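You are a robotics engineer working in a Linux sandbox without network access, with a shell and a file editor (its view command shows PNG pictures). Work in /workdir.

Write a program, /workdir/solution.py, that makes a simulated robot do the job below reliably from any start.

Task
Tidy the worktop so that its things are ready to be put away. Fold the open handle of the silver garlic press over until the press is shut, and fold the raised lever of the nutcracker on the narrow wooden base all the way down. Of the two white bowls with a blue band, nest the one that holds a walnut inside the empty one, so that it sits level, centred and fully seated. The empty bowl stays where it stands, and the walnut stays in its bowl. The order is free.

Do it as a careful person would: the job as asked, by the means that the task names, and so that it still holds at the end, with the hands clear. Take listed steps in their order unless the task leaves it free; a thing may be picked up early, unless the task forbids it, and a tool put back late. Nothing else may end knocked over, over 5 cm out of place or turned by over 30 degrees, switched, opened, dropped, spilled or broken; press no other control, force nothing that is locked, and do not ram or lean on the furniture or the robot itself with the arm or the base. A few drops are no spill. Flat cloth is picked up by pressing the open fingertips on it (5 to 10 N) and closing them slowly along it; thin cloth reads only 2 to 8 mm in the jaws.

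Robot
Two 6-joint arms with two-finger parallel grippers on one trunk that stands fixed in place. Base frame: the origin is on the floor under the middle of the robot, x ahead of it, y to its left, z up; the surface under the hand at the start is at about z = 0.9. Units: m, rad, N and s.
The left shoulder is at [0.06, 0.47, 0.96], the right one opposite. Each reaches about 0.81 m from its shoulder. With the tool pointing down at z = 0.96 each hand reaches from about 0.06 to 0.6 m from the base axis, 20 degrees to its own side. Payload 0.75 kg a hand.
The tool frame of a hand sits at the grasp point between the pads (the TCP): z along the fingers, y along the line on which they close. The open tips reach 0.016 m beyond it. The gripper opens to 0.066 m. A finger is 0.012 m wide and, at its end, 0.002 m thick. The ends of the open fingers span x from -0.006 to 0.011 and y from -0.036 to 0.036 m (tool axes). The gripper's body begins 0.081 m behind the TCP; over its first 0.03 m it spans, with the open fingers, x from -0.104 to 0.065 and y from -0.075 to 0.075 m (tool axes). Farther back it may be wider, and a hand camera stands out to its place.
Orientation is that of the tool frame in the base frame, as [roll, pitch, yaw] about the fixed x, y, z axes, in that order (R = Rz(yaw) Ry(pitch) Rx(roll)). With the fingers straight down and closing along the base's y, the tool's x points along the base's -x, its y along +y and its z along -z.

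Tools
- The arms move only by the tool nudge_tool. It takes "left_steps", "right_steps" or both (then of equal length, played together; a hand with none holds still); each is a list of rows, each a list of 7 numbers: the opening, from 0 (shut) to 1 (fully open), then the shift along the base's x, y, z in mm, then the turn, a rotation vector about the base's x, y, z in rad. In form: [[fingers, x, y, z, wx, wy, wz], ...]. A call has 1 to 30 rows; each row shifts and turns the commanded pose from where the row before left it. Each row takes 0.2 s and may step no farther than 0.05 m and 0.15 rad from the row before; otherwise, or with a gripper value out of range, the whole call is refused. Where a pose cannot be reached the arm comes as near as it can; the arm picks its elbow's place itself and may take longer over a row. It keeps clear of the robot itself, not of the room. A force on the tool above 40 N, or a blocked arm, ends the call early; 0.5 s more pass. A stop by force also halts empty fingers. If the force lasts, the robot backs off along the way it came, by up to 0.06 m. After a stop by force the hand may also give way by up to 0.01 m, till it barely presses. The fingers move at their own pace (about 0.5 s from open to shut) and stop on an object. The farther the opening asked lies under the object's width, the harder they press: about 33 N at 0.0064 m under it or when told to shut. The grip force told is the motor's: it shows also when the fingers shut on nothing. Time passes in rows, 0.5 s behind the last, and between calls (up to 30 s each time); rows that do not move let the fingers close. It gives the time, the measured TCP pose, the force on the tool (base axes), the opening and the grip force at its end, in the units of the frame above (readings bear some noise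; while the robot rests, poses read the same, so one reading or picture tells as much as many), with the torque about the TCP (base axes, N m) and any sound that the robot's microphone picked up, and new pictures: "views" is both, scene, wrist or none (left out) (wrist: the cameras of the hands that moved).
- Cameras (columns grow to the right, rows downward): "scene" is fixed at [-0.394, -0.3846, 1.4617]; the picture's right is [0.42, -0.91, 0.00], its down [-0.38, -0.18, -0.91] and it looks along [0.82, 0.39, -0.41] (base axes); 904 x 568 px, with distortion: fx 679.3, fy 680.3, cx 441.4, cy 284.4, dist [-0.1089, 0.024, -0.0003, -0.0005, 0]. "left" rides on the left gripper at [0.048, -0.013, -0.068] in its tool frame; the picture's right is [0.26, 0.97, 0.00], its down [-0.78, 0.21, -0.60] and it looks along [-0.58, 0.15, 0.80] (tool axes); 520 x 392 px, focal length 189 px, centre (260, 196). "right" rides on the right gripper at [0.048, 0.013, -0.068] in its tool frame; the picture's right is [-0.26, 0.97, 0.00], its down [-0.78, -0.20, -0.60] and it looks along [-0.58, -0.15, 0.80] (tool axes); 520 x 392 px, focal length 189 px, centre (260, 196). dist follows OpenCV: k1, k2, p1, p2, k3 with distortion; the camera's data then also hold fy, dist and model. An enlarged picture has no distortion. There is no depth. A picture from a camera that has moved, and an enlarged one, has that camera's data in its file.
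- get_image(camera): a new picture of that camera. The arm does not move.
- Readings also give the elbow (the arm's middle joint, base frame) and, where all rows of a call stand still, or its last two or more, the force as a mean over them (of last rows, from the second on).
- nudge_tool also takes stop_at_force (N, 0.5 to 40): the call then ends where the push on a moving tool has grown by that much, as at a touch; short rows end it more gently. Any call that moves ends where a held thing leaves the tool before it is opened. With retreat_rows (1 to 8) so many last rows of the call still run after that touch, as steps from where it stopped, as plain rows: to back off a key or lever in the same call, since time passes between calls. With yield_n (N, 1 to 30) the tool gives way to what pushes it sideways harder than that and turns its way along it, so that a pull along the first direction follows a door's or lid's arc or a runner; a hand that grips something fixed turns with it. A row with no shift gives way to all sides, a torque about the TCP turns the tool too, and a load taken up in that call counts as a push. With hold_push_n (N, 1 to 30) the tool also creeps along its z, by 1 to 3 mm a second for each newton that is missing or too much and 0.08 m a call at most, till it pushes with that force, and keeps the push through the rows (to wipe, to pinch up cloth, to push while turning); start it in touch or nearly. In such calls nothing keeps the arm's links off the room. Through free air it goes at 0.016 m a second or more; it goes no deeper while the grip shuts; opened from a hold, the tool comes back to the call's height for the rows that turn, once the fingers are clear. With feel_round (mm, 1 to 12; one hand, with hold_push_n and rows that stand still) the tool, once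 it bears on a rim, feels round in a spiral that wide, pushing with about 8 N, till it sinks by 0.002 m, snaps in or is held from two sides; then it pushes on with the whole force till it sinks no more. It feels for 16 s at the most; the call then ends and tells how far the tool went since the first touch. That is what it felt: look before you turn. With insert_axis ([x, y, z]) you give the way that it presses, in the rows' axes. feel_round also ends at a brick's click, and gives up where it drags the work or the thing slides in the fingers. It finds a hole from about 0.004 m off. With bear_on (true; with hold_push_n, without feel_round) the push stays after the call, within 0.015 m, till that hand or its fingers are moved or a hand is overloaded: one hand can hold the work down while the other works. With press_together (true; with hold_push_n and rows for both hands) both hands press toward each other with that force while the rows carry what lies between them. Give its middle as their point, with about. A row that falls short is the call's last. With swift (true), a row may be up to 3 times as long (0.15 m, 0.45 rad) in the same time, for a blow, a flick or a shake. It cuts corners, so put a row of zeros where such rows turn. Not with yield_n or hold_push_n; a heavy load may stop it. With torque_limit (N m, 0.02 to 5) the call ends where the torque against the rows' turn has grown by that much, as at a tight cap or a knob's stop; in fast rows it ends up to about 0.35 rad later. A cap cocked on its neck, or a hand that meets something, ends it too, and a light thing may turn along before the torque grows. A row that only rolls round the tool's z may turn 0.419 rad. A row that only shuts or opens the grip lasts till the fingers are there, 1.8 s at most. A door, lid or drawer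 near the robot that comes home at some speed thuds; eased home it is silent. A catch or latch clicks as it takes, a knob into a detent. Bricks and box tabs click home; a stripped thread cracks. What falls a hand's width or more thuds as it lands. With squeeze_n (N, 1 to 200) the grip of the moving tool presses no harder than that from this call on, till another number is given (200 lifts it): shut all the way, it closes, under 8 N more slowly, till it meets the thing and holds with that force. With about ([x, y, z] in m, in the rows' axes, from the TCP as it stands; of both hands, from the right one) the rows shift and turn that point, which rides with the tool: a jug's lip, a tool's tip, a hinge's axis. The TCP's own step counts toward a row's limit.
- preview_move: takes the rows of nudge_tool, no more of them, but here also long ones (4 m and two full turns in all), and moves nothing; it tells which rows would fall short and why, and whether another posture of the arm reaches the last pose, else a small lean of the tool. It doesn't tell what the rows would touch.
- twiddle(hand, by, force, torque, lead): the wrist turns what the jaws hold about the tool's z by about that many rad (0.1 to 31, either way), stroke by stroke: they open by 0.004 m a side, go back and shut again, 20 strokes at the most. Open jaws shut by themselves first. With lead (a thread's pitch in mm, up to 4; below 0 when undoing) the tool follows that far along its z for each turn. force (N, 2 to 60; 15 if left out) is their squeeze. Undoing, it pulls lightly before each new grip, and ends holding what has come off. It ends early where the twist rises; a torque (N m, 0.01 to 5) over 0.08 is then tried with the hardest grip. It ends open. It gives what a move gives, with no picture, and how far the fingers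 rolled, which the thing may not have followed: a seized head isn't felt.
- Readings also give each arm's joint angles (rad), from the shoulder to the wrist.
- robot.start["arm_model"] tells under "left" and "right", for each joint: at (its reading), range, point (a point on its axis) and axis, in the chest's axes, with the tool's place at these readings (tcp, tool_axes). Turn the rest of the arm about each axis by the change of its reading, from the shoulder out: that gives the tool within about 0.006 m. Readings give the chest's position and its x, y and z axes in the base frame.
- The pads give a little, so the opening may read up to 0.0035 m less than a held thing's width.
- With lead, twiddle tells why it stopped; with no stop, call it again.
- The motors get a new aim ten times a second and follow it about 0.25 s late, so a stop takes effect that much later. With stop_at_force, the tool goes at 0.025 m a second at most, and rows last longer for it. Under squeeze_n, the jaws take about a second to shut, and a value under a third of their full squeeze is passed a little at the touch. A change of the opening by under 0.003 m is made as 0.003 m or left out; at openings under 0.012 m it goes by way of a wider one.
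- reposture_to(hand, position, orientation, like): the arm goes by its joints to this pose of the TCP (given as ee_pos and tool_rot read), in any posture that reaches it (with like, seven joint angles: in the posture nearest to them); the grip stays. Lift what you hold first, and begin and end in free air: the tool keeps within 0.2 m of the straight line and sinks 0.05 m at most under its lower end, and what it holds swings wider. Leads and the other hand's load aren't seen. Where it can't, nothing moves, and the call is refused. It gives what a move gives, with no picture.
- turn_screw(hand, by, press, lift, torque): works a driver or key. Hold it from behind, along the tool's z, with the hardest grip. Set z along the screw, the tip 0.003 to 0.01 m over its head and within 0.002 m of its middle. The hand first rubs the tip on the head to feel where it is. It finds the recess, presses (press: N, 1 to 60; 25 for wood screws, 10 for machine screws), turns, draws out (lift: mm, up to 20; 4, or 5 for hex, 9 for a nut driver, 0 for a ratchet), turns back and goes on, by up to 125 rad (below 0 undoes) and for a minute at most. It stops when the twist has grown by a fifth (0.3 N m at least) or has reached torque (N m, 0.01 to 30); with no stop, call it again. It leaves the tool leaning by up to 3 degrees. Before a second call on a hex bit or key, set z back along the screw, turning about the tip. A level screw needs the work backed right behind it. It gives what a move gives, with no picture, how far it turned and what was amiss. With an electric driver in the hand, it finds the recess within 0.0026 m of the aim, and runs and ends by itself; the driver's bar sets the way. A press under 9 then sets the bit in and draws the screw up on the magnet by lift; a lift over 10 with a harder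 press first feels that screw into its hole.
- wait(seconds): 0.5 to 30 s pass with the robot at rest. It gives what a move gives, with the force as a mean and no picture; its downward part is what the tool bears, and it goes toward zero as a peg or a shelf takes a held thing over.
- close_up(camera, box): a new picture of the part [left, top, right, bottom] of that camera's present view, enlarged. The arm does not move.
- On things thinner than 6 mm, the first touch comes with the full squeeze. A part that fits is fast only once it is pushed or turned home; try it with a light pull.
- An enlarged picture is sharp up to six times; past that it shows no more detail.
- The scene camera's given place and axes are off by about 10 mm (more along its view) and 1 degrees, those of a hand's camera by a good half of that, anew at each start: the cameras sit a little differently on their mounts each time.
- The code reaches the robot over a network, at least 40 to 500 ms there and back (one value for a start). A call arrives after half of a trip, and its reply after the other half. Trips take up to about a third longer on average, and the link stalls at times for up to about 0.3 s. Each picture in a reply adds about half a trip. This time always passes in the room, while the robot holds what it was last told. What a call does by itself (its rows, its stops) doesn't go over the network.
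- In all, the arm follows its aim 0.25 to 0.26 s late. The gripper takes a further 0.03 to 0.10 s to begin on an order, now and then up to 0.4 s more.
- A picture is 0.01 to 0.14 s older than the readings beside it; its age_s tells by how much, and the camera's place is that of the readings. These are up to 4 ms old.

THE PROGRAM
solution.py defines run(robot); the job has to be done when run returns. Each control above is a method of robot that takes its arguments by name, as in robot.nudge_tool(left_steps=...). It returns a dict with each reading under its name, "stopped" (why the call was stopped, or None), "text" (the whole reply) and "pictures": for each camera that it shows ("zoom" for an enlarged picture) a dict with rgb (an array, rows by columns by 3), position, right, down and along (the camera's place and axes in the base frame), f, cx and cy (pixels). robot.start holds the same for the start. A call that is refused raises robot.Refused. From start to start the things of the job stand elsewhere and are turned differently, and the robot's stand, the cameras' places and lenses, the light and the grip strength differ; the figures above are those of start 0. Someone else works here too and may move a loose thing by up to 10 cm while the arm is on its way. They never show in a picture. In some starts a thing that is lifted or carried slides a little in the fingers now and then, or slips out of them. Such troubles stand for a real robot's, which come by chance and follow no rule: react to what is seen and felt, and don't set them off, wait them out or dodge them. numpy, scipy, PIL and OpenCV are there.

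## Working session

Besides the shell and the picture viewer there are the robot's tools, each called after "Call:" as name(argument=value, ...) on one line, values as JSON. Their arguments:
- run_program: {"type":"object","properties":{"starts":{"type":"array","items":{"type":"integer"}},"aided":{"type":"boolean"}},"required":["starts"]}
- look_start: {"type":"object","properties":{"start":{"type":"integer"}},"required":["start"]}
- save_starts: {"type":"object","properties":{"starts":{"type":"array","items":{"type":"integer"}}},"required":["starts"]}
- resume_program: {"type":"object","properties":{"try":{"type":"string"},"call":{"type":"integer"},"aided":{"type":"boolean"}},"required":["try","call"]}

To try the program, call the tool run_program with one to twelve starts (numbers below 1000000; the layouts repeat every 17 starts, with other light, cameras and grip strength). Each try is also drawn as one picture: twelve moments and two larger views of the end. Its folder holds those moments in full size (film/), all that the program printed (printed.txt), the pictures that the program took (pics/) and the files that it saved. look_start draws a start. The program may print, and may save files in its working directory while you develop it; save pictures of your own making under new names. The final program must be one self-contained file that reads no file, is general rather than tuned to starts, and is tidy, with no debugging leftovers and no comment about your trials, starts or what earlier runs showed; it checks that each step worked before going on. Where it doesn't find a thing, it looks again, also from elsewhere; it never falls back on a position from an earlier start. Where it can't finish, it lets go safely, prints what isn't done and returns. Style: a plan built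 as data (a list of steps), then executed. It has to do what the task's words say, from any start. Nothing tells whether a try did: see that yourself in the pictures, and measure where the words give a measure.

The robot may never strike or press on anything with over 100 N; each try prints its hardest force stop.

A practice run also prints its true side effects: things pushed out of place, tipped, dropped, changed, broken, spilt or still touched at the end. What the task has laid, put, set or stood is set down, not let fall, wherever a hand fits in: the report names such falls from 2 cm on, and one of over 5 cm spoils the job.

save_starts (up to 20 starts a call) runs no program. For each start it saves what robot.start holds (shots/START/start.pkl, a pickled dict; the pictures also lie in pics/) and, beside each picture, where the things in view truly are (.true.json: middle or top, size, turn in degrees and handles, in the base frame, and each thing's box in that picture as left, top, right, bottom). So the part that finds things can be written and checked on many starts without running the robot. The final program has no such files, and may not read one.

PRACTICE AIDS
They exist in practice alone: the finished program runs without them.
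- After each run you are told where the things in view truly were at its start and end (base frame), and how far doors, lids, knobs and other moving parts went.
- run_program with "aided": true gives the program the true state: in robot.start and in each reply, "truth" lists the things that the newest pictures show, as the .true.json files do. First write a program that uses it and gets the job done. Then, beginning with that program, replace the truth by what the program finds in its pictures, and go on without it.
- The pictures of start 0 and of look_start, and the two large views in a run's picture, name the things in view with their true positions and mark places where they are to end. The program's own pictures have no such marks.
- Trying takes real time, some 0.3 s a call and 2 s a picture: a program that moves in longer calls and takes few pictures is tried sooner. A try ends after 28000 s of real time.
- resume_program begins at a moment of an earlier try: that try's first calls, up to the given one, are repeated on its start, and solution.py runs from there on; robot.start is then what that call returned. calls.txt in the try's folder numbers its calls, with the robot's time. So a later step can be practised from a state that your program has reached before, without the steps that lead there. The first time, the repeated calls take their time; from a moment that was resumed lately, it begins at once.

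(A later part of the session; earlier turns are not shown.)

```bash
cd /workdir; ls; ls dev runs; wc -l dev/*.py; cat solution.py
```

```text
dev
m.png
m0.png
m1.png
m2.png
pics
runs
shots
solution.py
start0
dev:
__pycache__
collect.py
ds.py
f1.py
f2.py
f3.py
f4.py
f5.py
f6.py
g1.py
lib.py
mont.py
mount.py
ov.py
p1_core.py
p2_see.py
p3_move.py
p4_job.py
plans.py
sfm.pkl
states.pkl
t1.py
t2.py
t3.py
t4.py
t5.py
t6.py
t7.py
t8.py
t9.py

runs:
002_start0
003_start2
004_start2
005_start2
006_start2
007_start13
008_start100
008_start101
009_start102
009_start103
009_start104
009_start105
009_start106
009_start107
009_start108
009_start109
010_start104
010_start107
011_start104
011_start107
   50 dev/collect.py
   26 dev/ds.py
   13 dev/f1.py
   21 dev/f2.py
   12 dev/f3.py
   24 dev/f4.py
    6 dev/f5.py
   41 dev/f6.py
    7 dev/g1.py
   72 dev/lib.py
   12 dev/mont.py
   26 dev/mount.py
   15 dev/ov.py
  471 dev/p1_core.py
  238 dev/p2_see.py
   81 dev/p3_move.py
  310 dev/p4_job.py
   19 dev/plans.py
   27 dev/t1.py
   18 dev/t2.py
   52 dev/t3.py
   49 dev/t4.py
   29 dev/t5.py
   22 dev/t6.py
   21 dev/t7.py
   23 dev/t8.py
   38 dev/t9.py
 1723 total
import sys; sys.path.insert(0,'/workdir/dev')
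from p4_job import *
import p4_job, traceback
np.set_printoptions(precision=3,suppress=True,linewidth=170)
LOG=open('log.txt','w')
def log(*a): print(*a,file=LOG,flush=True)
p4_job.log=log
def run(robot):
    top=Worktop(robot); top.survey()
    for job in (lambda: fold(top,top.nutcracker), lambda: fold(top,top.press), lambda: nest(top)):
        try: job()
        except Setback as e:
            log('SETBACK',e)
            for a in top.arms:
                a.grip(1); a.follow([shifted(a.pose,[-.02,0,.04])])
    for a in top.arms: top.park(a)
```

```bash
cd /workdir; cat dev/p1_core.py
```

```text
"""Tidy the worktop: fold the nutcracker's lever, shut the garlic press, nest the bowls.

The arms' readings are some degrees off and the cameras sit loosely on their mounts, so each
hand camera is first placed against its own fingers, and each arm's joint offsets are found
from the grain of the worktop. The things are then found by their shapes in the pictures.
"""
from functools import cached_property

import cv2
import numpy as np
from scipy.optimize import least_squares
from scipy.spatial import ConvexHull
from scipy.spatial.transform import Rotation

TOP = 0.9                       # height of the worktop
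FULL_OPENING = 0.066
UP = np.array([0.0, 0.0, 1.0])


class Setback(Exception):
    """A step did not go as it should; the message tells what was seen or felt."""


# ---------------------------------------------------------------- geometry

def unit(v):
    v = np.asarray(v, float)
    return v / np.linalg.norm(v, axis=-1, keepdims=True)


def heading(angle):
    """Level unit vector(s) at this angle from the base's x."""
    angle = np.asarray(angle, float)
    return np.stack([np.cos(angle), np.sin(angle), np.zeros_like(angle)], -1)


def turn(vector):
    """Rotation matrices of rotation vectors."""
    vector = np.array(vector, float)
    matrices = Rotation.from_rotvec(vector.reshape(-1, 3)).as_matrix()
    return matrices.reshape(*vector.shape, 3)


def pose(place=(0, 0, 0), axes=np.eye(3)):
    """4 x 4 poses from places and rotation matrices."""
    place, axes = np.asarray(place, float), np.asarray(axes, float)
    result = np.zeros(np.broadcast_shapes(place.shape[:-1], axes.shape[:-2]) + (4, 4))
    result[..., :3, :3], result[..., :3, 3], result[..., 3, 3] = axes, place, 1
    return result


def tool_pose(place, along, closing):
    """The tool at a place, its fingers pointing `along` and closing along `closing`."""
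    z = unit(along)
    y = unit(closing - z * np.sum(z * closing, -1, keepdims=True))
    y, z = np.broadcast_arrays(y, z)
    return pose(place, np.stack([np.cross(y, z), y, z], -1))


def shifted(poses, shift):
    return pose(poses[..., :3, 3] + shift, poses[..., :3, :3])


def carry(poses, points):
    """Points (n x 3) given in the poses' own axes, in the base frame."""
    return np.asarray(points, float) @ np.swapaxes(poses[..., :3, :3], -1, -2) + poses[..., None, :3, 3]


def step_between(start, end):
    """Shift and rotation vector, in base axes, that lead from one pose to another."""
    rotation = Rotation.from_matrix(end[:3, :3] @ start[:3, :3].T)
    return end[:3, 3] - start[:3, 3], rotation.as_rotvec()


def stepped(start, shift, rotation):
    return pose(start[:3, 3] + shift, turn(rotation) @ start[:3, :3])


def ramp(value, zero, one):
    return np.clip((value - zero) / (one - zero), 0, 1)


# ---------------------------------------------------------------- pictures

def sample(image, pixels):
    """The image's values at sub-pixel places."""
    flat = np.clip(pixels.reshape(-1, 2), -1e4, 1e4).astype(np.float32)
    grid = np.pad(flat, ((0, -len(flat) % 1024), (0, 0))).reshape(-1, 1024, 2)
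    values = cv2.remap(image, grid, None, cv2.INTER_LINEAR, borderMode=cv2.BORDER_REPLICATE)
    return values.reshape(-1, *image.shape[2:])[:len(flat)].reshape(pixels.shape[:-1] + image.shape[2:])


def stated_pose(picture):
    axes = np.column_stack([picture["right"], picture["down"], picture["along"]])
    return pose(picture["position"], Rotation.from_matrix(axes).as_matrix())


class View:
    """A picture with its camera's pose; `hidden` holds solids that may stand before the scene."""

    def __init__(self, picture, camera, hidden=()):
        self.rgb, self.camera, self.hidden = picture["rgb"], camera, hidden
        self.focal = np.array([picture["f"], picture.get("fy", picture["f"])], float)
        self.centre = np.array([picture["cx"], picture["cy"]], float)
        self.radial = np.array(picture.get("dist", [0, 0]), float)[:2]
        self.size = np.array(self.rgb.shape[1::-1])

    @property
    def origin(self):
        return self.camera[:3, 3]

    def depth(self, points):
        return (points - self.origin) @ self.camera[:3, 2]

    def project(self, points):
        local = (points - self.origin) @ self.camera[:3, :3]
        flat = local[..., :2] / np.maximum(local[..., 2:], 1e-3)
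        if self.radial.any():
            square = np.minimum(np.sum(flat ** 2, -1, keepdims=True), 1.5)
            flat = flat * (1 + self.radial[0] * square + self.radial[1] * square ** 2)
        return flat * self.focal + self.centre

    def shows(self, points):
        return (sample(self.open_area, self.project(points)) > 0.99) & (self.depth(points) > 0.02)

    @cached_property
    def open_area(self):
        area = np.zeros(self.rgb.shape[:2], np.float32)
        area[2:-2, 2:-2] = 1
        for solid in self.hidden:
            ahead = solid[self.depth(solid) > 0.004]
            if len(ahead) > 2:
                outline = cv2.convexHull(np.clip(self.project(ahead), -8000, 8000).astype(np.int32))
                cv2.fillConvexPoly(area, outline, 0)
        return area

    @cached_property
    def grey(self):
        return self.rgb.astype(np.float32).mean(2)

    @cached_property
    def materials(self):
        """For each material, how much each pixel looks like it. The speckled worktop gives the neutral colour."""
        across, down = np.gradient(np.log(self.grey + 12))
        a, b, c = (cv2.GaussianBlur(v, (0, 0), 1.3) for v in (across ** 2, across * down, down ** 2))
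        rough = np.sqrt(np.maximum((a + c) / 2 - np.hypot((a - c) / 2, b), 0)) * self.open_area
        rough /= np.percentile(rough[self.open_area > 0], 80)
        colour = cv2.GaussianBlur(self.rgb.astype(np.float32), (0, 0), 0.6) / self.rgb[rough > 1].mean(0)
        light = colour.mean(2)
        warm = (colour[..., 0] - colour[..., 2]) / (3 * light + 0.3)
        neutral = ramp(np.abs(warm + 0.05), 0.15, 0.07)
        wood = ramp(warm, 0.02, 0.1) * ramp(warm, 0.32, 0.24) * ramp(light, 0.4, 1.1)
        plain = ramp(rough, 0.5, 0.2)
        maps = dict(blue=ramp(warm, -0.08, -0.25), wood=wood, plain_wood=plain * wood, dark=ramp(light, 1.3, 0.2),
                    pale=neutral * ramp(np.sqrt(light), 0.8, 1.7), plain_pale=plain * neutral * ramp(light, 0.6, 1.1),
                    plain=plain, brown=ramp(warm, 0.04, 0.1))
        return {name: image.astype(np.float32) for name, image in maps.items()}


# ---------------------------------------------------------------- arms

def finger_solids(width):
    """Points, in tool axes, that enclose each finger."""
    sections = [(0.018, -0.004, 0.009, 0.005), (-0.025, -0.018, 0.019, 0.02),
                (-0.045, -0.025, 0.027, 0.036), (-0.085, -0.03, 0.034, 0.045)]
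    z, back, front, thick = np.array(sections).T
    levels = np.linspace(z[0], z[-1], 22)
    back, front, thick = (np.interp(-levels, -z, v) for v in (back, front, thick))
    points = np.array([(x, width / 2 + y, level)
                       for level, b, f, t in zip(levels, back, front, thick)
                       for x in np.linspace(b, f, 4) for y in (-0.001, t)])
    return [points, points * [1, -1, 1]]


class Arm:
    """One arm: its kinematics, its calibration and its moves. Poses are true ones unless named read."""

    JOINTS = [0, 1, 3, 4, 5, 6]
    ROW_SHIFT, ROW_TURN = 0.045, 0.14

    def __init__(self, robot, side):
        self.robot, self.side, self.reply = robot, side, robot.start
        model = robot.start["arm_model"][side]
        chest = np.array(robot.start["chest position"])
        self.at = np.array(model["at"])[self.JOINTS]
        self.limits = np.array(model["range"])[self.JOINTS]
        self.points = np.array(model["point"])[self.JOINTS] + chest
        self.axes = unit(np.array(model["axis"])[self.JOINTS])
        self.home = pose(model["tcp"] + chest,
                         Rotation.from_matrix(np.transpose(model["tool_axes"])).as_matrix())
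        self.shoulder, elbow, wrist = self.points[[1, 2, 4]]
        self.upper, self.fore, self.hand = np.linalg.norm(
            [elbow - self.shoulder, wrist - elbow, self.home[:3, 3] - wrist], axis=1)
        senses = [UP, (0, -1, 0), (0, 1, 0), wrist - elbow, (0, 1, 0), self.home[:3, 2]]
        self.signs = np.sign(np.sum(self.axes * senses, 1))
        self.home_angles = self._link_angles(self.home)[0]
        self.command = self.read_pose
        self.opening = 1.0
        self.stated_mount = np.linalg.inv(self.read_pose) @ stated_pose(robot.start["pictures"][side])
        self.placed_mount = self.stated_mount
        self.errors = np.zeros(12)      # joint offsets, shift of the whole arm, turn of the camera
        self.calibrated = False

    # readings

    @property
    def joints(self):
        return np.array(self.reply[self.side + "_joint angles"])[self.JOINTS]

    @property
    def width(self):
        return self.reply[self.side + "_grip_width"]

    @property
    def read_pose(self):
        return pose(self.reply[self.side + "_ee_pos"],
                    Rotation.from_euler("xyz", self.reply[self.side + "_tool_rot"]).as_matrix())

    @property
    def pose(self):
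        return self.correction(self.joints) @ self.read_pose

    # kinematics

    def forward(self, joints):
        rotations = turn(self.axes * (joints - self.at)[..., None])
        links = pose(self.points - (rotations @ self.points[..., None])[..., 0], rotations)
        result = self.home
        for k in reversed(range(6)):
            result = links[..., k, :, :] @ result
        return result

    def _link_angles(self, poses):
        x, y, z, place = np.moveaxis(poses[..., :3, :], -1, 0)
        wrist = place - self.hand * z - self.shoulder
        span = np.linalg.norm(wrist, axis=-1)
        bend = np.arccos(np.clip((span ** 2 - self.upper ** 2 - self.fore ** 2)
                                 / (2 * self.upper * self.fore), -1, 1))
        swing = np.arctan2(wrist[..., 1], wrist[..., 0])
        rise = np.arcsin(wrist[..., 2] / span) + np.arctan2(self.fore * np.sin(bend),
                                                            self.upper + self.fore * np.cos(bend))
        ahead = heading(swing) * np.cos(rise - bend)[..., None] + UP * np.sin(rise - bend)[..., None]
        left = heading(swing + np.pi / 2)
        above = np.cross(ahead, left)
        roll = np.arctan2(np.sum(left * z, -1), -np.sum(above * z, -1))
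        pitch = np.arccos(np.clip(np.sum(ahead * z, -1), -1, 1))
        twist = np.arctan2(np.sum(ahead * y, -1), -np.sum(ahead * x, -1))
        return np.stack([swing, rise, bend, roll, pitch, twist], -1), span

    def inverse(self, poses):
        return self.at + self.signs * (self._link_angles(poses)[0] - self.home_angles)

    def forearm(self, poses):
        """The places of the elbow and the wrist."""
        swing, rise = np.moveaxis(self._link_angles(poses)[0][..., :2, None], -2, 0)
        upper = heading(swing[..., 0]) * np.cos(rise) + UP * np.sin(rise)
        return self.shoulder + self.upper * upper, poses[..., :3, 3] - self.hand * poses[..., :3, 2]

    def ease(self, poses):
        """How well poses suit the arm: 1 with room to spare, below 0 where it cannot take them."""
        poses = shifted(poses, -self.errors[6:9])
        angles, span = self._link_angles(poses)
        joints = self.inverse(poses) - self.errors[:6]
        to_limit = np.minimum(joints - self.limits[:, 0], self.limits[:, 1] - joints)
        return np.minimum.reduce([
            (self.upper + self.fore - 0.004 - span) / 0.04, (span - 0.2) / 0.08,
            (angles[..., 4] - 0.25) / 0.3, (np.delete(to_limit, 2, -1).min(-1) - 0.08) / 0.3,
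            np.ones_like(span)])

    def correction(self, joints, errors=None):
        """What turns the read pose at these joint angles into the true one."""
        errors = self.errors if errors is None else errors
        return pose(errors[6:9]) @ self.forward(joints + errors[:6]) @ np.linalg.inv(self.forward(joints))

    def as_read(self, target):
        joints = self.inverse(shifted(target, -self.errors[6:9])) - self.errors[:6]
        return np.linalg.inv(self.correction(joints)) @ target

    # the hand's camera

    def mount(self, errors=None):
        """The camera's pose in tool axes. Its turn is about the fingertips, against which it was placed."""
        rotation = turn((self.errors if errors is None else errors)[9:])
        tips = np.array([0, 0, 0.012])
        return pose(tips - rotation @ tips, rotation) @ self.placed_mount

    def read_pose_of(self, picture):
        return stated_pose(picture) @ np.linalg.inv(self.stated_mount)

    def view(self, picture, joints=None):
        tool = self.correction(self.joints if joints is None else joints) @ self.read_pose_of(picture)
        return View(picture, tool @ self.mount(), [carry(tool, f) for f in finger_solids(self.width)])

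    def own_view(self):
        """What the camera has in sight with the fingers open, in tool axes."""
        return View(self.robot.start["pictures"][self.side], self.mount(), finger_solids(FULL_OPENING))

    # moves

    def _play(self, rows, **options):
        for first in range(0, len(rows), 30):
            chunk = rows[first:first + 30]
            self.reply = self.robot.nudge_tool(**{self.side + "_steps": chunk}, **options)
            if self.reply["stopped"]:
                self.command = self.read_pose
                raise Setback(self.reply["stopped"])
            for row in chunk:
                self.command = stepped(self.command, np.array(row[1:4]) / 1000, row[4:])

    def _command(self, commands, pace):
        rows, last = [], self.command
        for command in commands:
            shift, rotation = step_between(last, command)
            count = int(np.ceil(max(np.linalg.norm(shift) / (self.ROW_SHIFT * pace),
                                    np.linalg.norm(rotation) / (self.ROW_TURN * pace), 1)))
            rows += [[self.opening, *(1000 * shift / count).tolist(), *(rotation / count).tolist()]] * count
            last = command
        self._play(rows + [[self.opening, 0, 0, 0, 0, 0, 0]])

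    def follow(self, path, pace=0.4):
        """Go through these poses in straight lines."""
        self._command([self.as_read(target) for target in path], pace)

    def settle(self, target, within=0.0015):
        """Take up what the soft joints leave between the tool and its target."""
        for _ in range(4):
            shift, rotation = step_between(self.pose, target)
            if np.linalg.norm(shift) < within and np.linalg.norm(rotation) < 10 * within:
                return
            self._command([stepped(self.command, 0.8 * shift, 0.8 * rotation)], 0.2)

    def track(self, path):
        """Go through closely spaced poses one by one, making up at each for the lag seen at the last."""
        for target in path:
            shift, rotation = step_between(self.pose, target)
            self._command([stepped(self.command, shift, rotation)], 0.25)

    def grip(self, opening, squeeze=200):
        self.opening = float(opening)
        self._play([[self.opening, 0, 0, 0, 0, 0, 0]], squeeze_n=squeeze)


# ---------------------------------------------------------------- calibration

def finger_outline(width):
    """Points on the fingers' outlines as the hand's camera sees them, their directions, and points inside."""
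    edges = [((0.0074, 0.0036, 0.016), (0.0177, 0.0196, -0.029), 22),
             ((-0.0019, 0, 0.016), (-0.0206, 0.0049, -0.039), 28),
             ((-0.0019, 0, 0.016), (0.0074, 0, 0.016), 8)]
    aside = np.array([0, width / 2, 0])
    points = np.vstack([np.linspace(a, b, n + 2)[1:-1] for a, b, n in edges]) + aside
    directions = np.vstack([np.tile(unit(np.subtract(b, a)), (n, 1)) for a, b, n in edges])
    inside = np.tile(aside + [0.002, 0.004, -0.004], (len(points), 1))
    return [np.vstack([v, v * [1, -1, 1]]) for v in (points, directions, inside)]


def edge_normals(view, points, directions, inside):
    """Pixels of edge points, and unit normals there that point away from the inside."""
    pixels = view.project(points)
    along = view.project(points + 1e-4 * directions) - pixels
    normals = unit(along[:, ::-1] * [1, -1] + 1e-12)
    outward = np.sum((pixels - view.project(inside)) * normals, 1)
    return pixels, normals * np.where(outward < 0, -1, 1)[:, None]


def place_hand_camera(arm, pictures):
    """Find the camera's true place on its mount from the open fingers, which stand still in its pictures."""
    view = View(pictures[0], arm.stated_mount)
    greys = np.array([View(p, None).grey for p in pictures])
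    logs = np.log(greys / np.median(greys, (1, 2), keepdims=True) + 0.1)
    grain = np.array([np.abs(cv2.GaussianBlur(g, (0, 0), 0.7) - cv2.GaussianBlur(g, (0, 0), 1.6)) for g in logs])
    background = np.sort(logs, 0)[len(logs) // 2:].mean(0)
    points, directions, inside = finger_outline(FULL_OPENING)
    normals = edge_normals(view, points, directions, inside)[1]
    across, along = np.arange(-0.021, 0.022, 0.0015), np.arange(-0.03, 0.031, 0.0025)
    shifts = np.stack(np.meshgrid(across, across, along), -1).reshape(-1, 3) @ view.camera[:3, :3].T
    pixels = view.project(points - shifts[:, None])
    soft = cv2.GaussianBlur(background + 6 * np.median(grain, 0), (0, 0), 1.2)
    contrast = np.clip(sample(soft, pixels + 3 * normals) - sample(soft, pixels - 3 * normals), -0.7, 0.7)
    change = np.append(shifts[contrast.mean(1).argmax()], np.zeros(3))

    def seen_from(change):
        return View(pictures[0], stepped(arm.stated_mount, change[:3], change[3:]))

    for reach in (5, 3, 2):
        pixels, normals = edge_normals(seen_from(change), points, directions, inside)
        offsets = np.arange(-reach - 1, reach + 1.01, 0.25)
        profiles = sample(np.exp(background), pixels[:, None] + offsets[:, None] * normals[:, None])
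        found = pixels + offsets[4:-4][(profiles[:, 8:] - profiles[:, :-8]).argmax(1), None] * normals
        fit = least_squares(
            lambda c: np.append(np.sum((seen_from(c).project(points) - found) * normals, 1), c[3:] / 0.015),
            change, loss="soft_l1", f_scale=0.5, x_scale=[0.001] * 3 + [0.01] * 3)
        change = fit.x
    if np.mean(np.abs(fit.fun) < 1) < 0.7:
        raise Setback(f"the {arm.side} camera does not show its fingers clearly")
    arm.placed_mount = seen_from(change).camera


class GrainMap:
    """Finds the arms' errors by matching the worktop's grain between the hands' pictures."""

    SPREAD = np.array([0.02, 0.02, 0.02, 0.05, 0.05, 0.05, 0.003, 0.003, 0.006, 0.005, 0.005, 0.005])
    HALF = 220      # half the side, in mm, of the patch of worktop that a picture gives

    def __init__(self, arms):
        self.arms, self.shots, self.matches = arms, [], []
        self.detector, self.matcher = cv2.SIFT_create(1500), cv2.BFMatcher()

    def add(self, arm, picture, joints=None):
        """Take in a picture of a hand at rest; gives the number of earlier ones that it overlaps."""
        joints = arm.joints if joints is None else joints
        view = arm.view(picture, joints)
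        corner = np.append(view.origin[:2] + 0.2 * view.camera[:2, 2] - self.HALF / 1000, TOP)
        steps = np.arange(2 * self.HALF) / 1000
        patch = corner + np.stack([*np.meshgrid(steps, steps), np.zeros((len(steps),) * 2)], -1)
        usable = cv2.erode(view.shows(patch).astype(np.uint8), np.ones((7, 7)))
        keys, marks = self.detector.detectAndCompute(sample(view.grey, view.project(patch)).astype(np.uint8), usable)
        if len(keys) < 50:
            return 0
        places = corner + np.array([(*key.pt, 0) for key in keys]) / 1000
        shot = dict(arm=self.arms.index(arm), joints=joints, read=arm.read_pose_of(picture), marks=marks,
                    places=places, rays=unit(places - view.origin) @ view.camera[:3, :3])
        distances = [np.linalg.norm(old["places"].mean(0) - places.mean(0)) for old in self.shots]
        found = [self._match(shot, k) for k in np.argsort(distances)[:6]]
        found = [match for match in found if match is not None]
        self.shots.append(shot)
        self.matches += found
        return len(found)

    def _match(self, shot, index):
        old = self.shots[index]
        pairs = [(a.queryIdx, a.trainIdx) for a, b in self.matcher.knnMatch(shot["marks"], old["marks"], k=2)
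                 if a.distance < 0.75 * b.distance]
        here, there = np.array(pairs, int).reshape(-1, 2).T
        near = np.linalg.norm(shot["places"][here] - old["places"][there], axis=1) < 0.08
        here, there = here[near], there[near]
        if len(here) < 20:
            return None
        _, agree = cv2.findHomography(1000 * shot["places"][here, :2], 1000 * old["places"][there, :2],
                                      cv2.RANSAC, 1.5)
        good = np.flatnonzero(agree)
        if len(good) < 20:
            return None
        good = good[np.linspace(0, len(good) - 1, min(len(good), 40)).astype(int)]
        return (np.tile([len(self.shots), index], (len(good), 1)),
                np.stack([shot["rays"][here[good]], old["rays"][there[good]]], 1))

    def solve(self):
        """Set the arms' errors so that matched marks fall on the same spots of the worktop."""
        if not self.matches:
            return
        shots, rays = (np.concatenate(part) for part in zip(*self.matches))
        owner, joints, read = (np.array([s[key] for s in self.shots]) for key in ("arm", "joints", "read"))

        def misfit(scaled):
            cameras = np.empty_like(read)
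            for k, (arm, errors) in enumerate(zip(self.arms, scaled.reshape(-1, 12) * self.SPREAD)):
                own = owner == k
                if own.any():
                    cameras[own] = arm.correction(joints[own], errors) @ read[own] @ arm.mount(errors)
            origins = cameras[shots, :3, 3]
            directions = (cameras[shots, :3, :3] @ rays[..., None])[..., 0]
            lengths = (TOP - origins[..., 2:]) / directions[..., 2:]
            spots = (origins + lengths * directions)[..., :2]
            gaps = ((spots[:, 0] - spots[:, 1]) / lengths.mean(1) / 0.004).ravel()
            return np.concatenate([gaps / (1 + gaps ** 2) ** 0.25 / 3, scaled])

        start = np.concatenate([arm.errors / self.SPREAD for arm in self.arms])
        result = least_squares(misfit, start, max_nfev=20, ftol=1e-4).x.reshape(-1, 12) * self.SPREAD
        for arm, errors in zip(self.arms, result):
            arm.errors = errors
```

```bash
cd /workdir; cat dev/p2_see.py dev/p3_move.py
```

```text
from p1_core import *  # build: drop


# ---------------------------------------------------------------- the things and their shapes

def grid(*values):
    """All combinations of these values, one flat array for each."""
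    return [axis.ravel() for axis in np.meshgrid(*values, indexing="ij")]


def lattice(*values):
    return np.column_stack(grid(*values))


def circle(radius, height, count):
    return radius * heading(np.arange(count) * 2 * np.pi / count) + height * UP


class Bar:
    """A part along x, with a rectangular cross-section whose corners are rounded by `rounding`."""

    def __init__(self, material, xs, half_width, zs, rounding):
        self.material, self.xs, self.half_width, self.zs = material, xs, half_width, zs
        angles = (np.arange(16) + 0.5) * np.pi / 8
        y = np.sign(np.cos(angles)) * (half_width - rounding) + rounding * np.cos(angles)
        z = np.mean(zs) + np.sign(np.sin(angles)) * (np.ptp(zs) / 2 - rounding) + rounding * np.sin(angles)
        self.hull = ConvexHull([(x, *section) for x in xs for section in zip(y, z)])

    def edges(self, eye):
        """The outline seen from `eye`: its material, points, their directions, and points just inside."""
        hull = self.hull
        facing = hull.equations @ np.append(eye, 1) > 0
        face, corner = np.nonzero(facing[:, None] & ~facing[hull.neighbors])
        starts, ends = (hull.points[hull.simplices[face, (corner + k) % 3]] for k in (1, 2))
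        counts = np.round(np.linalg.norm(ends - starts, axis=1) / 0.004).astype(int)
        points = np.vstack([np.linspace(a, b, n + 2)[1:-1] for a, b, n in zip(starts, ends, counts)])
        directions = np.repeat(unit(ends - starts), counts, 0)
        return [(self.material, points, directions, 0.98 * points + 0.02 * hull.points.mean(0))]

    def balls(self):
        radius = np.ptp(self.zs) / 2
        across = max(self.half_width - radius, 0)
        centres = lattice(np.linspace(self.xs[0] + radius, self.xs[1] - radius, int(np.ptp(self.xs) / 0.02) + 2),
                          np.linspace(-across, across, int(np.ceil(across / 0.012)) + 1), [np.mean(self.zs)])
        return np.column_stack([centres, np.full(len(centres), radius + 0.002)])


class Thing:
    """Something made of rigid parts. Its state is a few numbers, from which its frames follow."""

    state = None

    def balls(self, state=None):
        """Balls (centre and radius) that stand for the thing's bulk."""
        frames = self.frames(self.state if state is None else state)
        return np.vstack([np.column_stack([carry(frame, balls[:, :3]), balls[:, 3]])
                          for frame, parts in zip(frames, self.PARTS) for balls in (p.balls() for p in parts)])


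class Hinged(Thing):
    """A base on the worktop with a handle on a level hinge.

    The state is the hinge's x and y, the heading of the handle when it lies flat, and the handle's angle.
    """

    SPREAD = np.array([0.01, 0.01, 0.05, 0.1])
    YAWS = np.radians(np.arange(0, 360, 4))

    def frames(self, state):
        base = pose([state[0], state[1], TOP + self.HINGE_HEIGHT], turn(state[2] * UP))
        return base, base @ pose(axes=turn([0, -state[3], 0]))

    def guess(self, x, y, yaw, angle):
        return np.array([x, y, yaw, angle])

    def likely(self):
        """Headings and angles to try for a thing that may have been nudged."""
        return (self.state[2] + np.radians(np.arange(-32, 33, 4)),
                np.linspace(self.DOWN, self.RAISED, int((self.RAISED - self.DOWN) / 0.09) + 1))


class Nutcracker(Hinged):
    name = "nutcracker"
    HINGE_HEIGHT, RAISED, DOWN = 0.062, np.radians(80), np.radians(-7)
    GRIP_RADII, GRIP_SIDES, GRIP_DEPTH, SQUEEZE, LET_GO = (0.2, 0.185), (-0.7, 0.7), 0.005, 2.5, 0.045
    PARTS = ([Bar("wood", (-0.026, 0.233), 0.0555, (-0.061, -0.04), 0.003)],
             [Bar("dark", (0.02, 0.143), 0.006, (-0.005, 0.005), 0.001),
              Bar("wood", (0.143, 0.234), 0.0115, (-0.0115, 0.0115), 0.0115)])
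    MARKS = ([("plain_wood", 0.6, lattice([0.09, 0.13, 0.17, 0.22], [-0.045, 0.045], [-0.042])),
              ("plain_wood", -0.4, lattice([0.03, 0.09, 0.15, 0.21], [-0.08, 0.08], [-0.05])),
              ("plain_wood", -0.2, lattice([-0.05, 0.255], [-0.035, 0.035], [-0.05])),
              ("dark", 0.15, lattice([0.03, 0.05], [-0.012, 0.012], [-0.035]))],
             [("plain_wood", 0.15, lattice([0.16, 0.19, 0.22], [0], [0])),
              ("dark", 0.1, lattice([0.07, 0.1, 0.13], [0], [0]))])


class Press(Hinged):
    name = "garlic press"
    HINGE_HEIGHT, RAISED, DOWN = 0.031, np.radians(150), 0.0
    GRIP_RADII, GRIP_SIDES, GRIP_DEPTH, SQUEEZE, LET_GO = (0.14, 0.125), (0,), -0.003, 1.5, 0.0
    PARTS = ([Bar("pale", (0.038, 0.165), 0.0084, (-0.027, -0.022), 0.002),
              Bar("pale", (0.004, 0.036), 0.016, (-0.008, -0.003), 0.002)],
             [Bar("pale", (0.002, 0.164), 0.0085, (-0.0022, 0.0025), 0.002)])
    MARKS = ([("plain_pale", 0.5, lattice(np.linspace(0.045, 0.155, 8), [0], [-0.023])),
              ("plain", -0.8, lattice(np.linspace(0.045, 0.155, 4), [-0.028, 0.028], [-0.025])),
              ("plain", -0.15, lattice([0.185], [0], [-0.025]))],
             [("plain_pale", 0.5, lattice(np.linspace(0.05, 0.15, 8), [0], [0.002])),
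              ("plain_pale", -0.5, lattice([0.05, 0.1, 0.15], [-0.026, 0.026], [0.002]))])


class BowlWall:
    """The wall of a bowl, in axes at the middle of its rim."""

    RADIUS, HEIGHT, LEAN = 0.07, 0.071, np.radians(13)
    RINGS = [(0.0692, -0.006), (0.0676, -0.0156)]       # the band's upper and lower edges: radius, height

    def edges(self, eye):
        outward = circle(1, 0, 72)
        tangents = np.cross(UP, outward)
        facing = np.sum(unit(eye - self.RADIUS * outward) * (outward * np.cos(self.LEAN) - UP * np.sin(self.LEAN)), 1)
        far, near = facing < -0.05, facing > 0.15
        rim = self.RADIUS * outward[far]
        upper, lower = (radius * outward[near] + height * UP for radius, height in self.RINGS)
        return [("pale", rim, tangents[far], 0.98 * rim), ("blue", upper, tangents[near], lower),
                ("blue", lower, tangents[near], upper)]

    def balls(self):
        return np.vstack([np.column_stack([circle(r, z, n), np.full(n, size)])
                          for r, z, n, size in [(0.066, -0.005, 28, 0.006), (0.045, -0.033, 12, 0.019),
                                                (0.028, -0.061, 8, 0.01)]])


class Bowl(Thing):
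    """The state is the middle of the rim and the bowl's tilt about the base's x and y."""

    SPREAD = np.array([0.01, 0.01, 0.005, 0.05, 0.05])
    YAWS = np.zeros(1)
    PARTS = ([BowlWall()],)
    MARKS = ([("plain_pale", 0.6, circle(0.058, -0.003, 12)), ("plain_pale", -0.6, circle(0.086, -0.003, 12)),
              ("blue", 1.5, circle(0.069, -0.01, 16)), ("blue", -1.5, circle(0.045, -0.01, 8))],)

    def __init__(self, name):
        self.name = name

    def frames(self, state):
        return (pose(state[:3], turn([state[3], state[4], 0])),)

    def guess(self, x, y, yaw, rise):
        return np.array([x, y, TOP + BowlWall.HEIGHT + rise, 0, 0])

    def likely(self):
        return self.YAWS, [0]


# ---------------------------------------------------------------- finding things in pictures

def evidence(views, material, points):
    """How much the points look like a material, as a mean over the views that show them."""
    total, weight = np.zeros(points.shape[:-1]), np.full(points.shape[:-1], 0.5)
    for view in views:
        pixels, depth = view.project(points), view.depth(points)
        share = sample(view.open_area, pixels) * (depth > 0.02) / np.maximum(depth, 0.2) ** 2
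        total += share * sample(view.materials[material], pixels)
        weight += share
    return total / weight


def search(thing, views, low, high, yaws, settings):
    """Slide the thing's marks over a part of the worktop. Gives the best distinct states with their scores."""
    step, margin = 0.004, 68
    xs, ys = (np.arange(a - margin * step, b + margin * step, step) for a, b in zip(low, high))
    floor = np.stack(np.meshgrid(xs, ys, [0], indexing="ij"), -1)[:, :, 0].astype(np.float32)
    rows, columns = len(xs) - 2 * margin, len(ys) - 2 * margin
    layers, scores = {}, np.zeros((len(settings), len(yaws), rows, columns), np.float32)
    for score, setting in zip(scores, settings):
        for frame, marks in zip(thing.frames(thing.guess(0, 0, 0, setting)), thing.MARKS):
            for material, weight, points in marks:
                for point in carry(frame, points):
                    key = material, round(point[2] / 0.005)
                    if key not in layers:
                        layers[key] = evidence(views, material, floor + point[2] * UP).astype(np.float32)
                    offsets = np.round(turn(np.outer(yaws, UP)) @ point / step).astype(int) + margin
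                    for part, (i, j, _) in zip(score, offsets):
                        part += weight / len(points) * layers[key][i:i + rows, j:j + columns]
    found = []
    for _ in range(4):
        best = setting, yaw, i, j = np.unravel_index(scores.argmax(), scores.shape)
        found.append((scores[best], thing.guess(xs[i + margin], ys[j + margin], yaws[yaw], settings[setting])))
        scores[..., max(i - 15, 0):i + 16, max(j - 15, 0):j + 16] = -1
    return found


def find_edges(view, material, points, directions, inside, reach):
    """Look across each edge point, up to `reach` metres, for the place where the material ends."""
    pixels, normals = edge_normals(view, points, directions, inside)
    offsets = np.arange(-16, 16.1, 0.5)
    lines = pixels[:, None] + offsets[:, None] * normals[:, None]
    sideways = normals[:, None, ::-1] * [1, -1]
    profiles = np.mean([sample(view.materials[material], lines + k * sideways) for k in (-2, -1, 0, 1, 2)], 0)
    steps = (sum(profiles[:, 4 - k:-4 - k] - profiles[:, 4 + k:len(offsets) - 4 + k] for k in (1, 2, 3, 4))) / 4
    limit = np.clip(reach * view.focal[0] / view.depth(points), 1.5, 13)[:, None]
    best = np.argmax(steps - (offsets[4:-4] / limit) ** 2 * 0.05 - (np.abs(offsets[4:-4]) > limit), 1)
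    return pixels + offsets[4:-4][best, None] * normals, normals, steps[np.arange(len(best)), best]


def refine(thing, views, start, spread=None, reaches=(0.009, 0.006, 0.004, 0.003)):
    """Fit the thing's outline to the views. Gives the state and the share of the outline that is borne out."""
    spread = thing.SPREAD if spread is None else np.asarray(spread)
    state = np.array(start, float)
    for reach in reaches:
        seen, total = [], 0
        for view in views:
            for index, (frame, parts) in enumerate(zip(thing.frames(state), thing.PARTS)):
                eye = (view.origin - frame[:3, 3]) @ frame[:3, :3]
                for material, points, directions, inside in (e for part in parts for e in part.edges(eye)):
                    shown = view.shows(carry(frame, points)) if len(points) else []
                    if np.any(shown):
                        found, normals, steps = find_edges(
                            view, material, carry(frame, points[shown]), directions[shown] @ frame[:3, :3].T,
                            carry(frame, inside[shown]), reach)
                        clear = steps > 0.1
                        seen.append((view, index, points[shown][clear], found[clear], normals[clear]))
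                        total += len(clear)
        if total < 20:
            return state, 0.0

        def misfit(scaled):
            frames = thing.frames(start + scaled * spread)
            return np.concatenate([np.sum((view.project(carry(frames[index], points)) - found) * normals, 1)
                                   for view, index, points, found, normals in seen])

        def weighed(scaled):
            gaps = misfit(scaled)
            return np.append(gaps / np.sqrt(1 + gaps ** 2 / 2), scaled)

        scaled = least_squares(weighed, (state - start) / spread, max_nfev=12, ftol=1e-4).x
        state = start + scaled * spread
    return state, np.sum(np.abs(misfit(scaled)) < 1.5) / total
from p2_see import *  # build: drop


# ---------------------------------------------------------------- keeping clear

HAND_BODY = [((-0.104, -0.075, -0.2), (0.065, 0.075, -0.081)), ((0.028, -0.035, -0.1), (0.07, 0.035, -0.06))]


def hand_boxes(width=FULL_OPENING):
    """Boxes, in tool axes, round the hand with its fingers this far open."""
    fingers = [(-0.008, 0.012, 0.008, -0.005, 0.016), (-0.018, 0.018, 0.02, -0.03, -0.005),
               (-0.03, 0.034, 0.04, -0.081, -0.03)]
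    return HAND_BODY + [((back, -width / 2 - thick, low), (front, width / 2 + thick, high))
                        for back, front, thick, low, high in fingers]


def clearance(arm, poses, balls, boxes=hand_boxes()):
    """For each tool pose, the least gap from the hand's boxes and the forearm to the balls and the worktop."""
    low, high = np.array(boxes).transpose(1, 0, 2)
    upward = poses[..., None, 2, :3]
    gaps = poses[..., 2, 3] - TOP + np.minimum(low * upward, high * upward).sum(-1).min(-1)
    if len(balls):
        local = (balls[:, :3] - poses[..., None, :3, 3]) @ poses[..., :3, :3]
        for box in zip(low, high):
            gaps = np.minimum(gaps, (np.linalg.norm(local - np.clip(local, *box), axis=-1) - balls[:, 3]).min(-1))
        elbow, wrist = (joint[..., None, :] for joint in arm.forearm(poses))
        share = np.clip(np.sum((balls[:, :3] - elbow) * (wrist - elbow), -1, keepdims=True) / arm.fore ** 2, 0, 1)
        apart = np.linalg.norm(balls[:, :3] - elbow - share * (wrist - elbow), axis=-1)
        gaps = np.minimum(gaps, (apart - balls[:, 3]).min(-1) - 0.06)
    return gaps


def travel(arm, target, balls):
    """Take the empty hand to a target, in an arch over what stands between."""
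    start, end = arm.inverse(arm.pose), arm.inverse(target)
    shares = np.linspace(0, 1, 21)[:, None]
    ends = clearance(arm, np.array([arm.pose, target]), balls).min()
    ways = []
    for lift in (0, 0.1, 0.2, 0.35, 0.5):
        joints = start + (end - start) * (ramp(shares, 0.15, 0.85) if lift else shares)
        joints[:, 1:2] += arm.signs[1] * lift * np.minimum(ramp(shares, 0, 0.3), ramp(shares, 1, 0.7))
        way = arm.forward(joints)
        wanted = np.minimum(ends - 0.004 + 0.4 * np.minimum(shares, 1 - shares)[:, 0], 0.06)
        ways.append((min((clearance(arm, way, balls) - wanted).min(), 0) - 0.01 * lift, way))
    way = max(ways, key=lambda entry: entry[0])[1]
    if clearance(arm, way, balls).min() < min(ends, 0.01) - 0.008:
        raise Setback(f"there is no clear way for the {arm.side} hand")
    arm.follow([*thinned(way[:-1]), target], pace=0.8)


def thinned(way):
    """The poses of a way that lie a row's step apart, without its first."""
    kept = [way[0]]
    for target in way[1:]:
        shift, rotation = step_between(kept[-1], target)
        if np.linalg.norm(shift) > 0.02 or np.linalg.norm(rotation) > 0.06:
            kept.append(target)
    return kept[1:]


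def viewpoints(arm, points, balls, sights):
    """Tool poses that show these points well, from about one of these directions, with their merits."""
    centre = (points.min(0) + points.max(0)) / 2
    swing, dip, roll, aim, distance = grid(
        np.radians(np.arange(-90, 91, 22.5)), np.radians([25, 40, 55, 70]), np.radians([-60, -30, 0, 30, 60]),
        np.radians([5, 15, 25]), [0.2, 0.25, 0.3, 0.37])
    bearing = np.arctan2(*(centre - arm.shoulder)[1::-1]) + swing
    sight = heading(bearing) * np.cos(dip)[:, None] - UP * np.sin(dip)[:, None]
    closing = (turn(sight * roll[:, None]) @ heading(bearing + np.pi / 2)[..., None])[..., 0]
    poses = tool_pose(centre - sight * distance[:, None], sight, closing)
    poses = poses @ pose(axes=turn(np.outer(aim, [0, 1, 0]))) @ pose(-arm.mount()[:3, 3])
    ease = arm.ease(poses)
    keep = np.flatnonzero(ease > 0.1)
    keep = keep[clearance(arm, poses[keep], balls) > 0.05]
    poses = poses[keep]
    if not len(poses):
        return poses, np.zeros(0)
    shown = arm.own_view().shows(carry(np.linalg.inv(poses), points)).mean(1)
    effort = np.abs(arm.inverse(poses) - arm.inverse(arm.home)).max(1)
    return poses, (2 * shown + (sight[keep] @ unit(sights).T).max(1) - 2 * distance[keep]
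                   + 0.2 * ease[keep] - 0.1 * effort)
```

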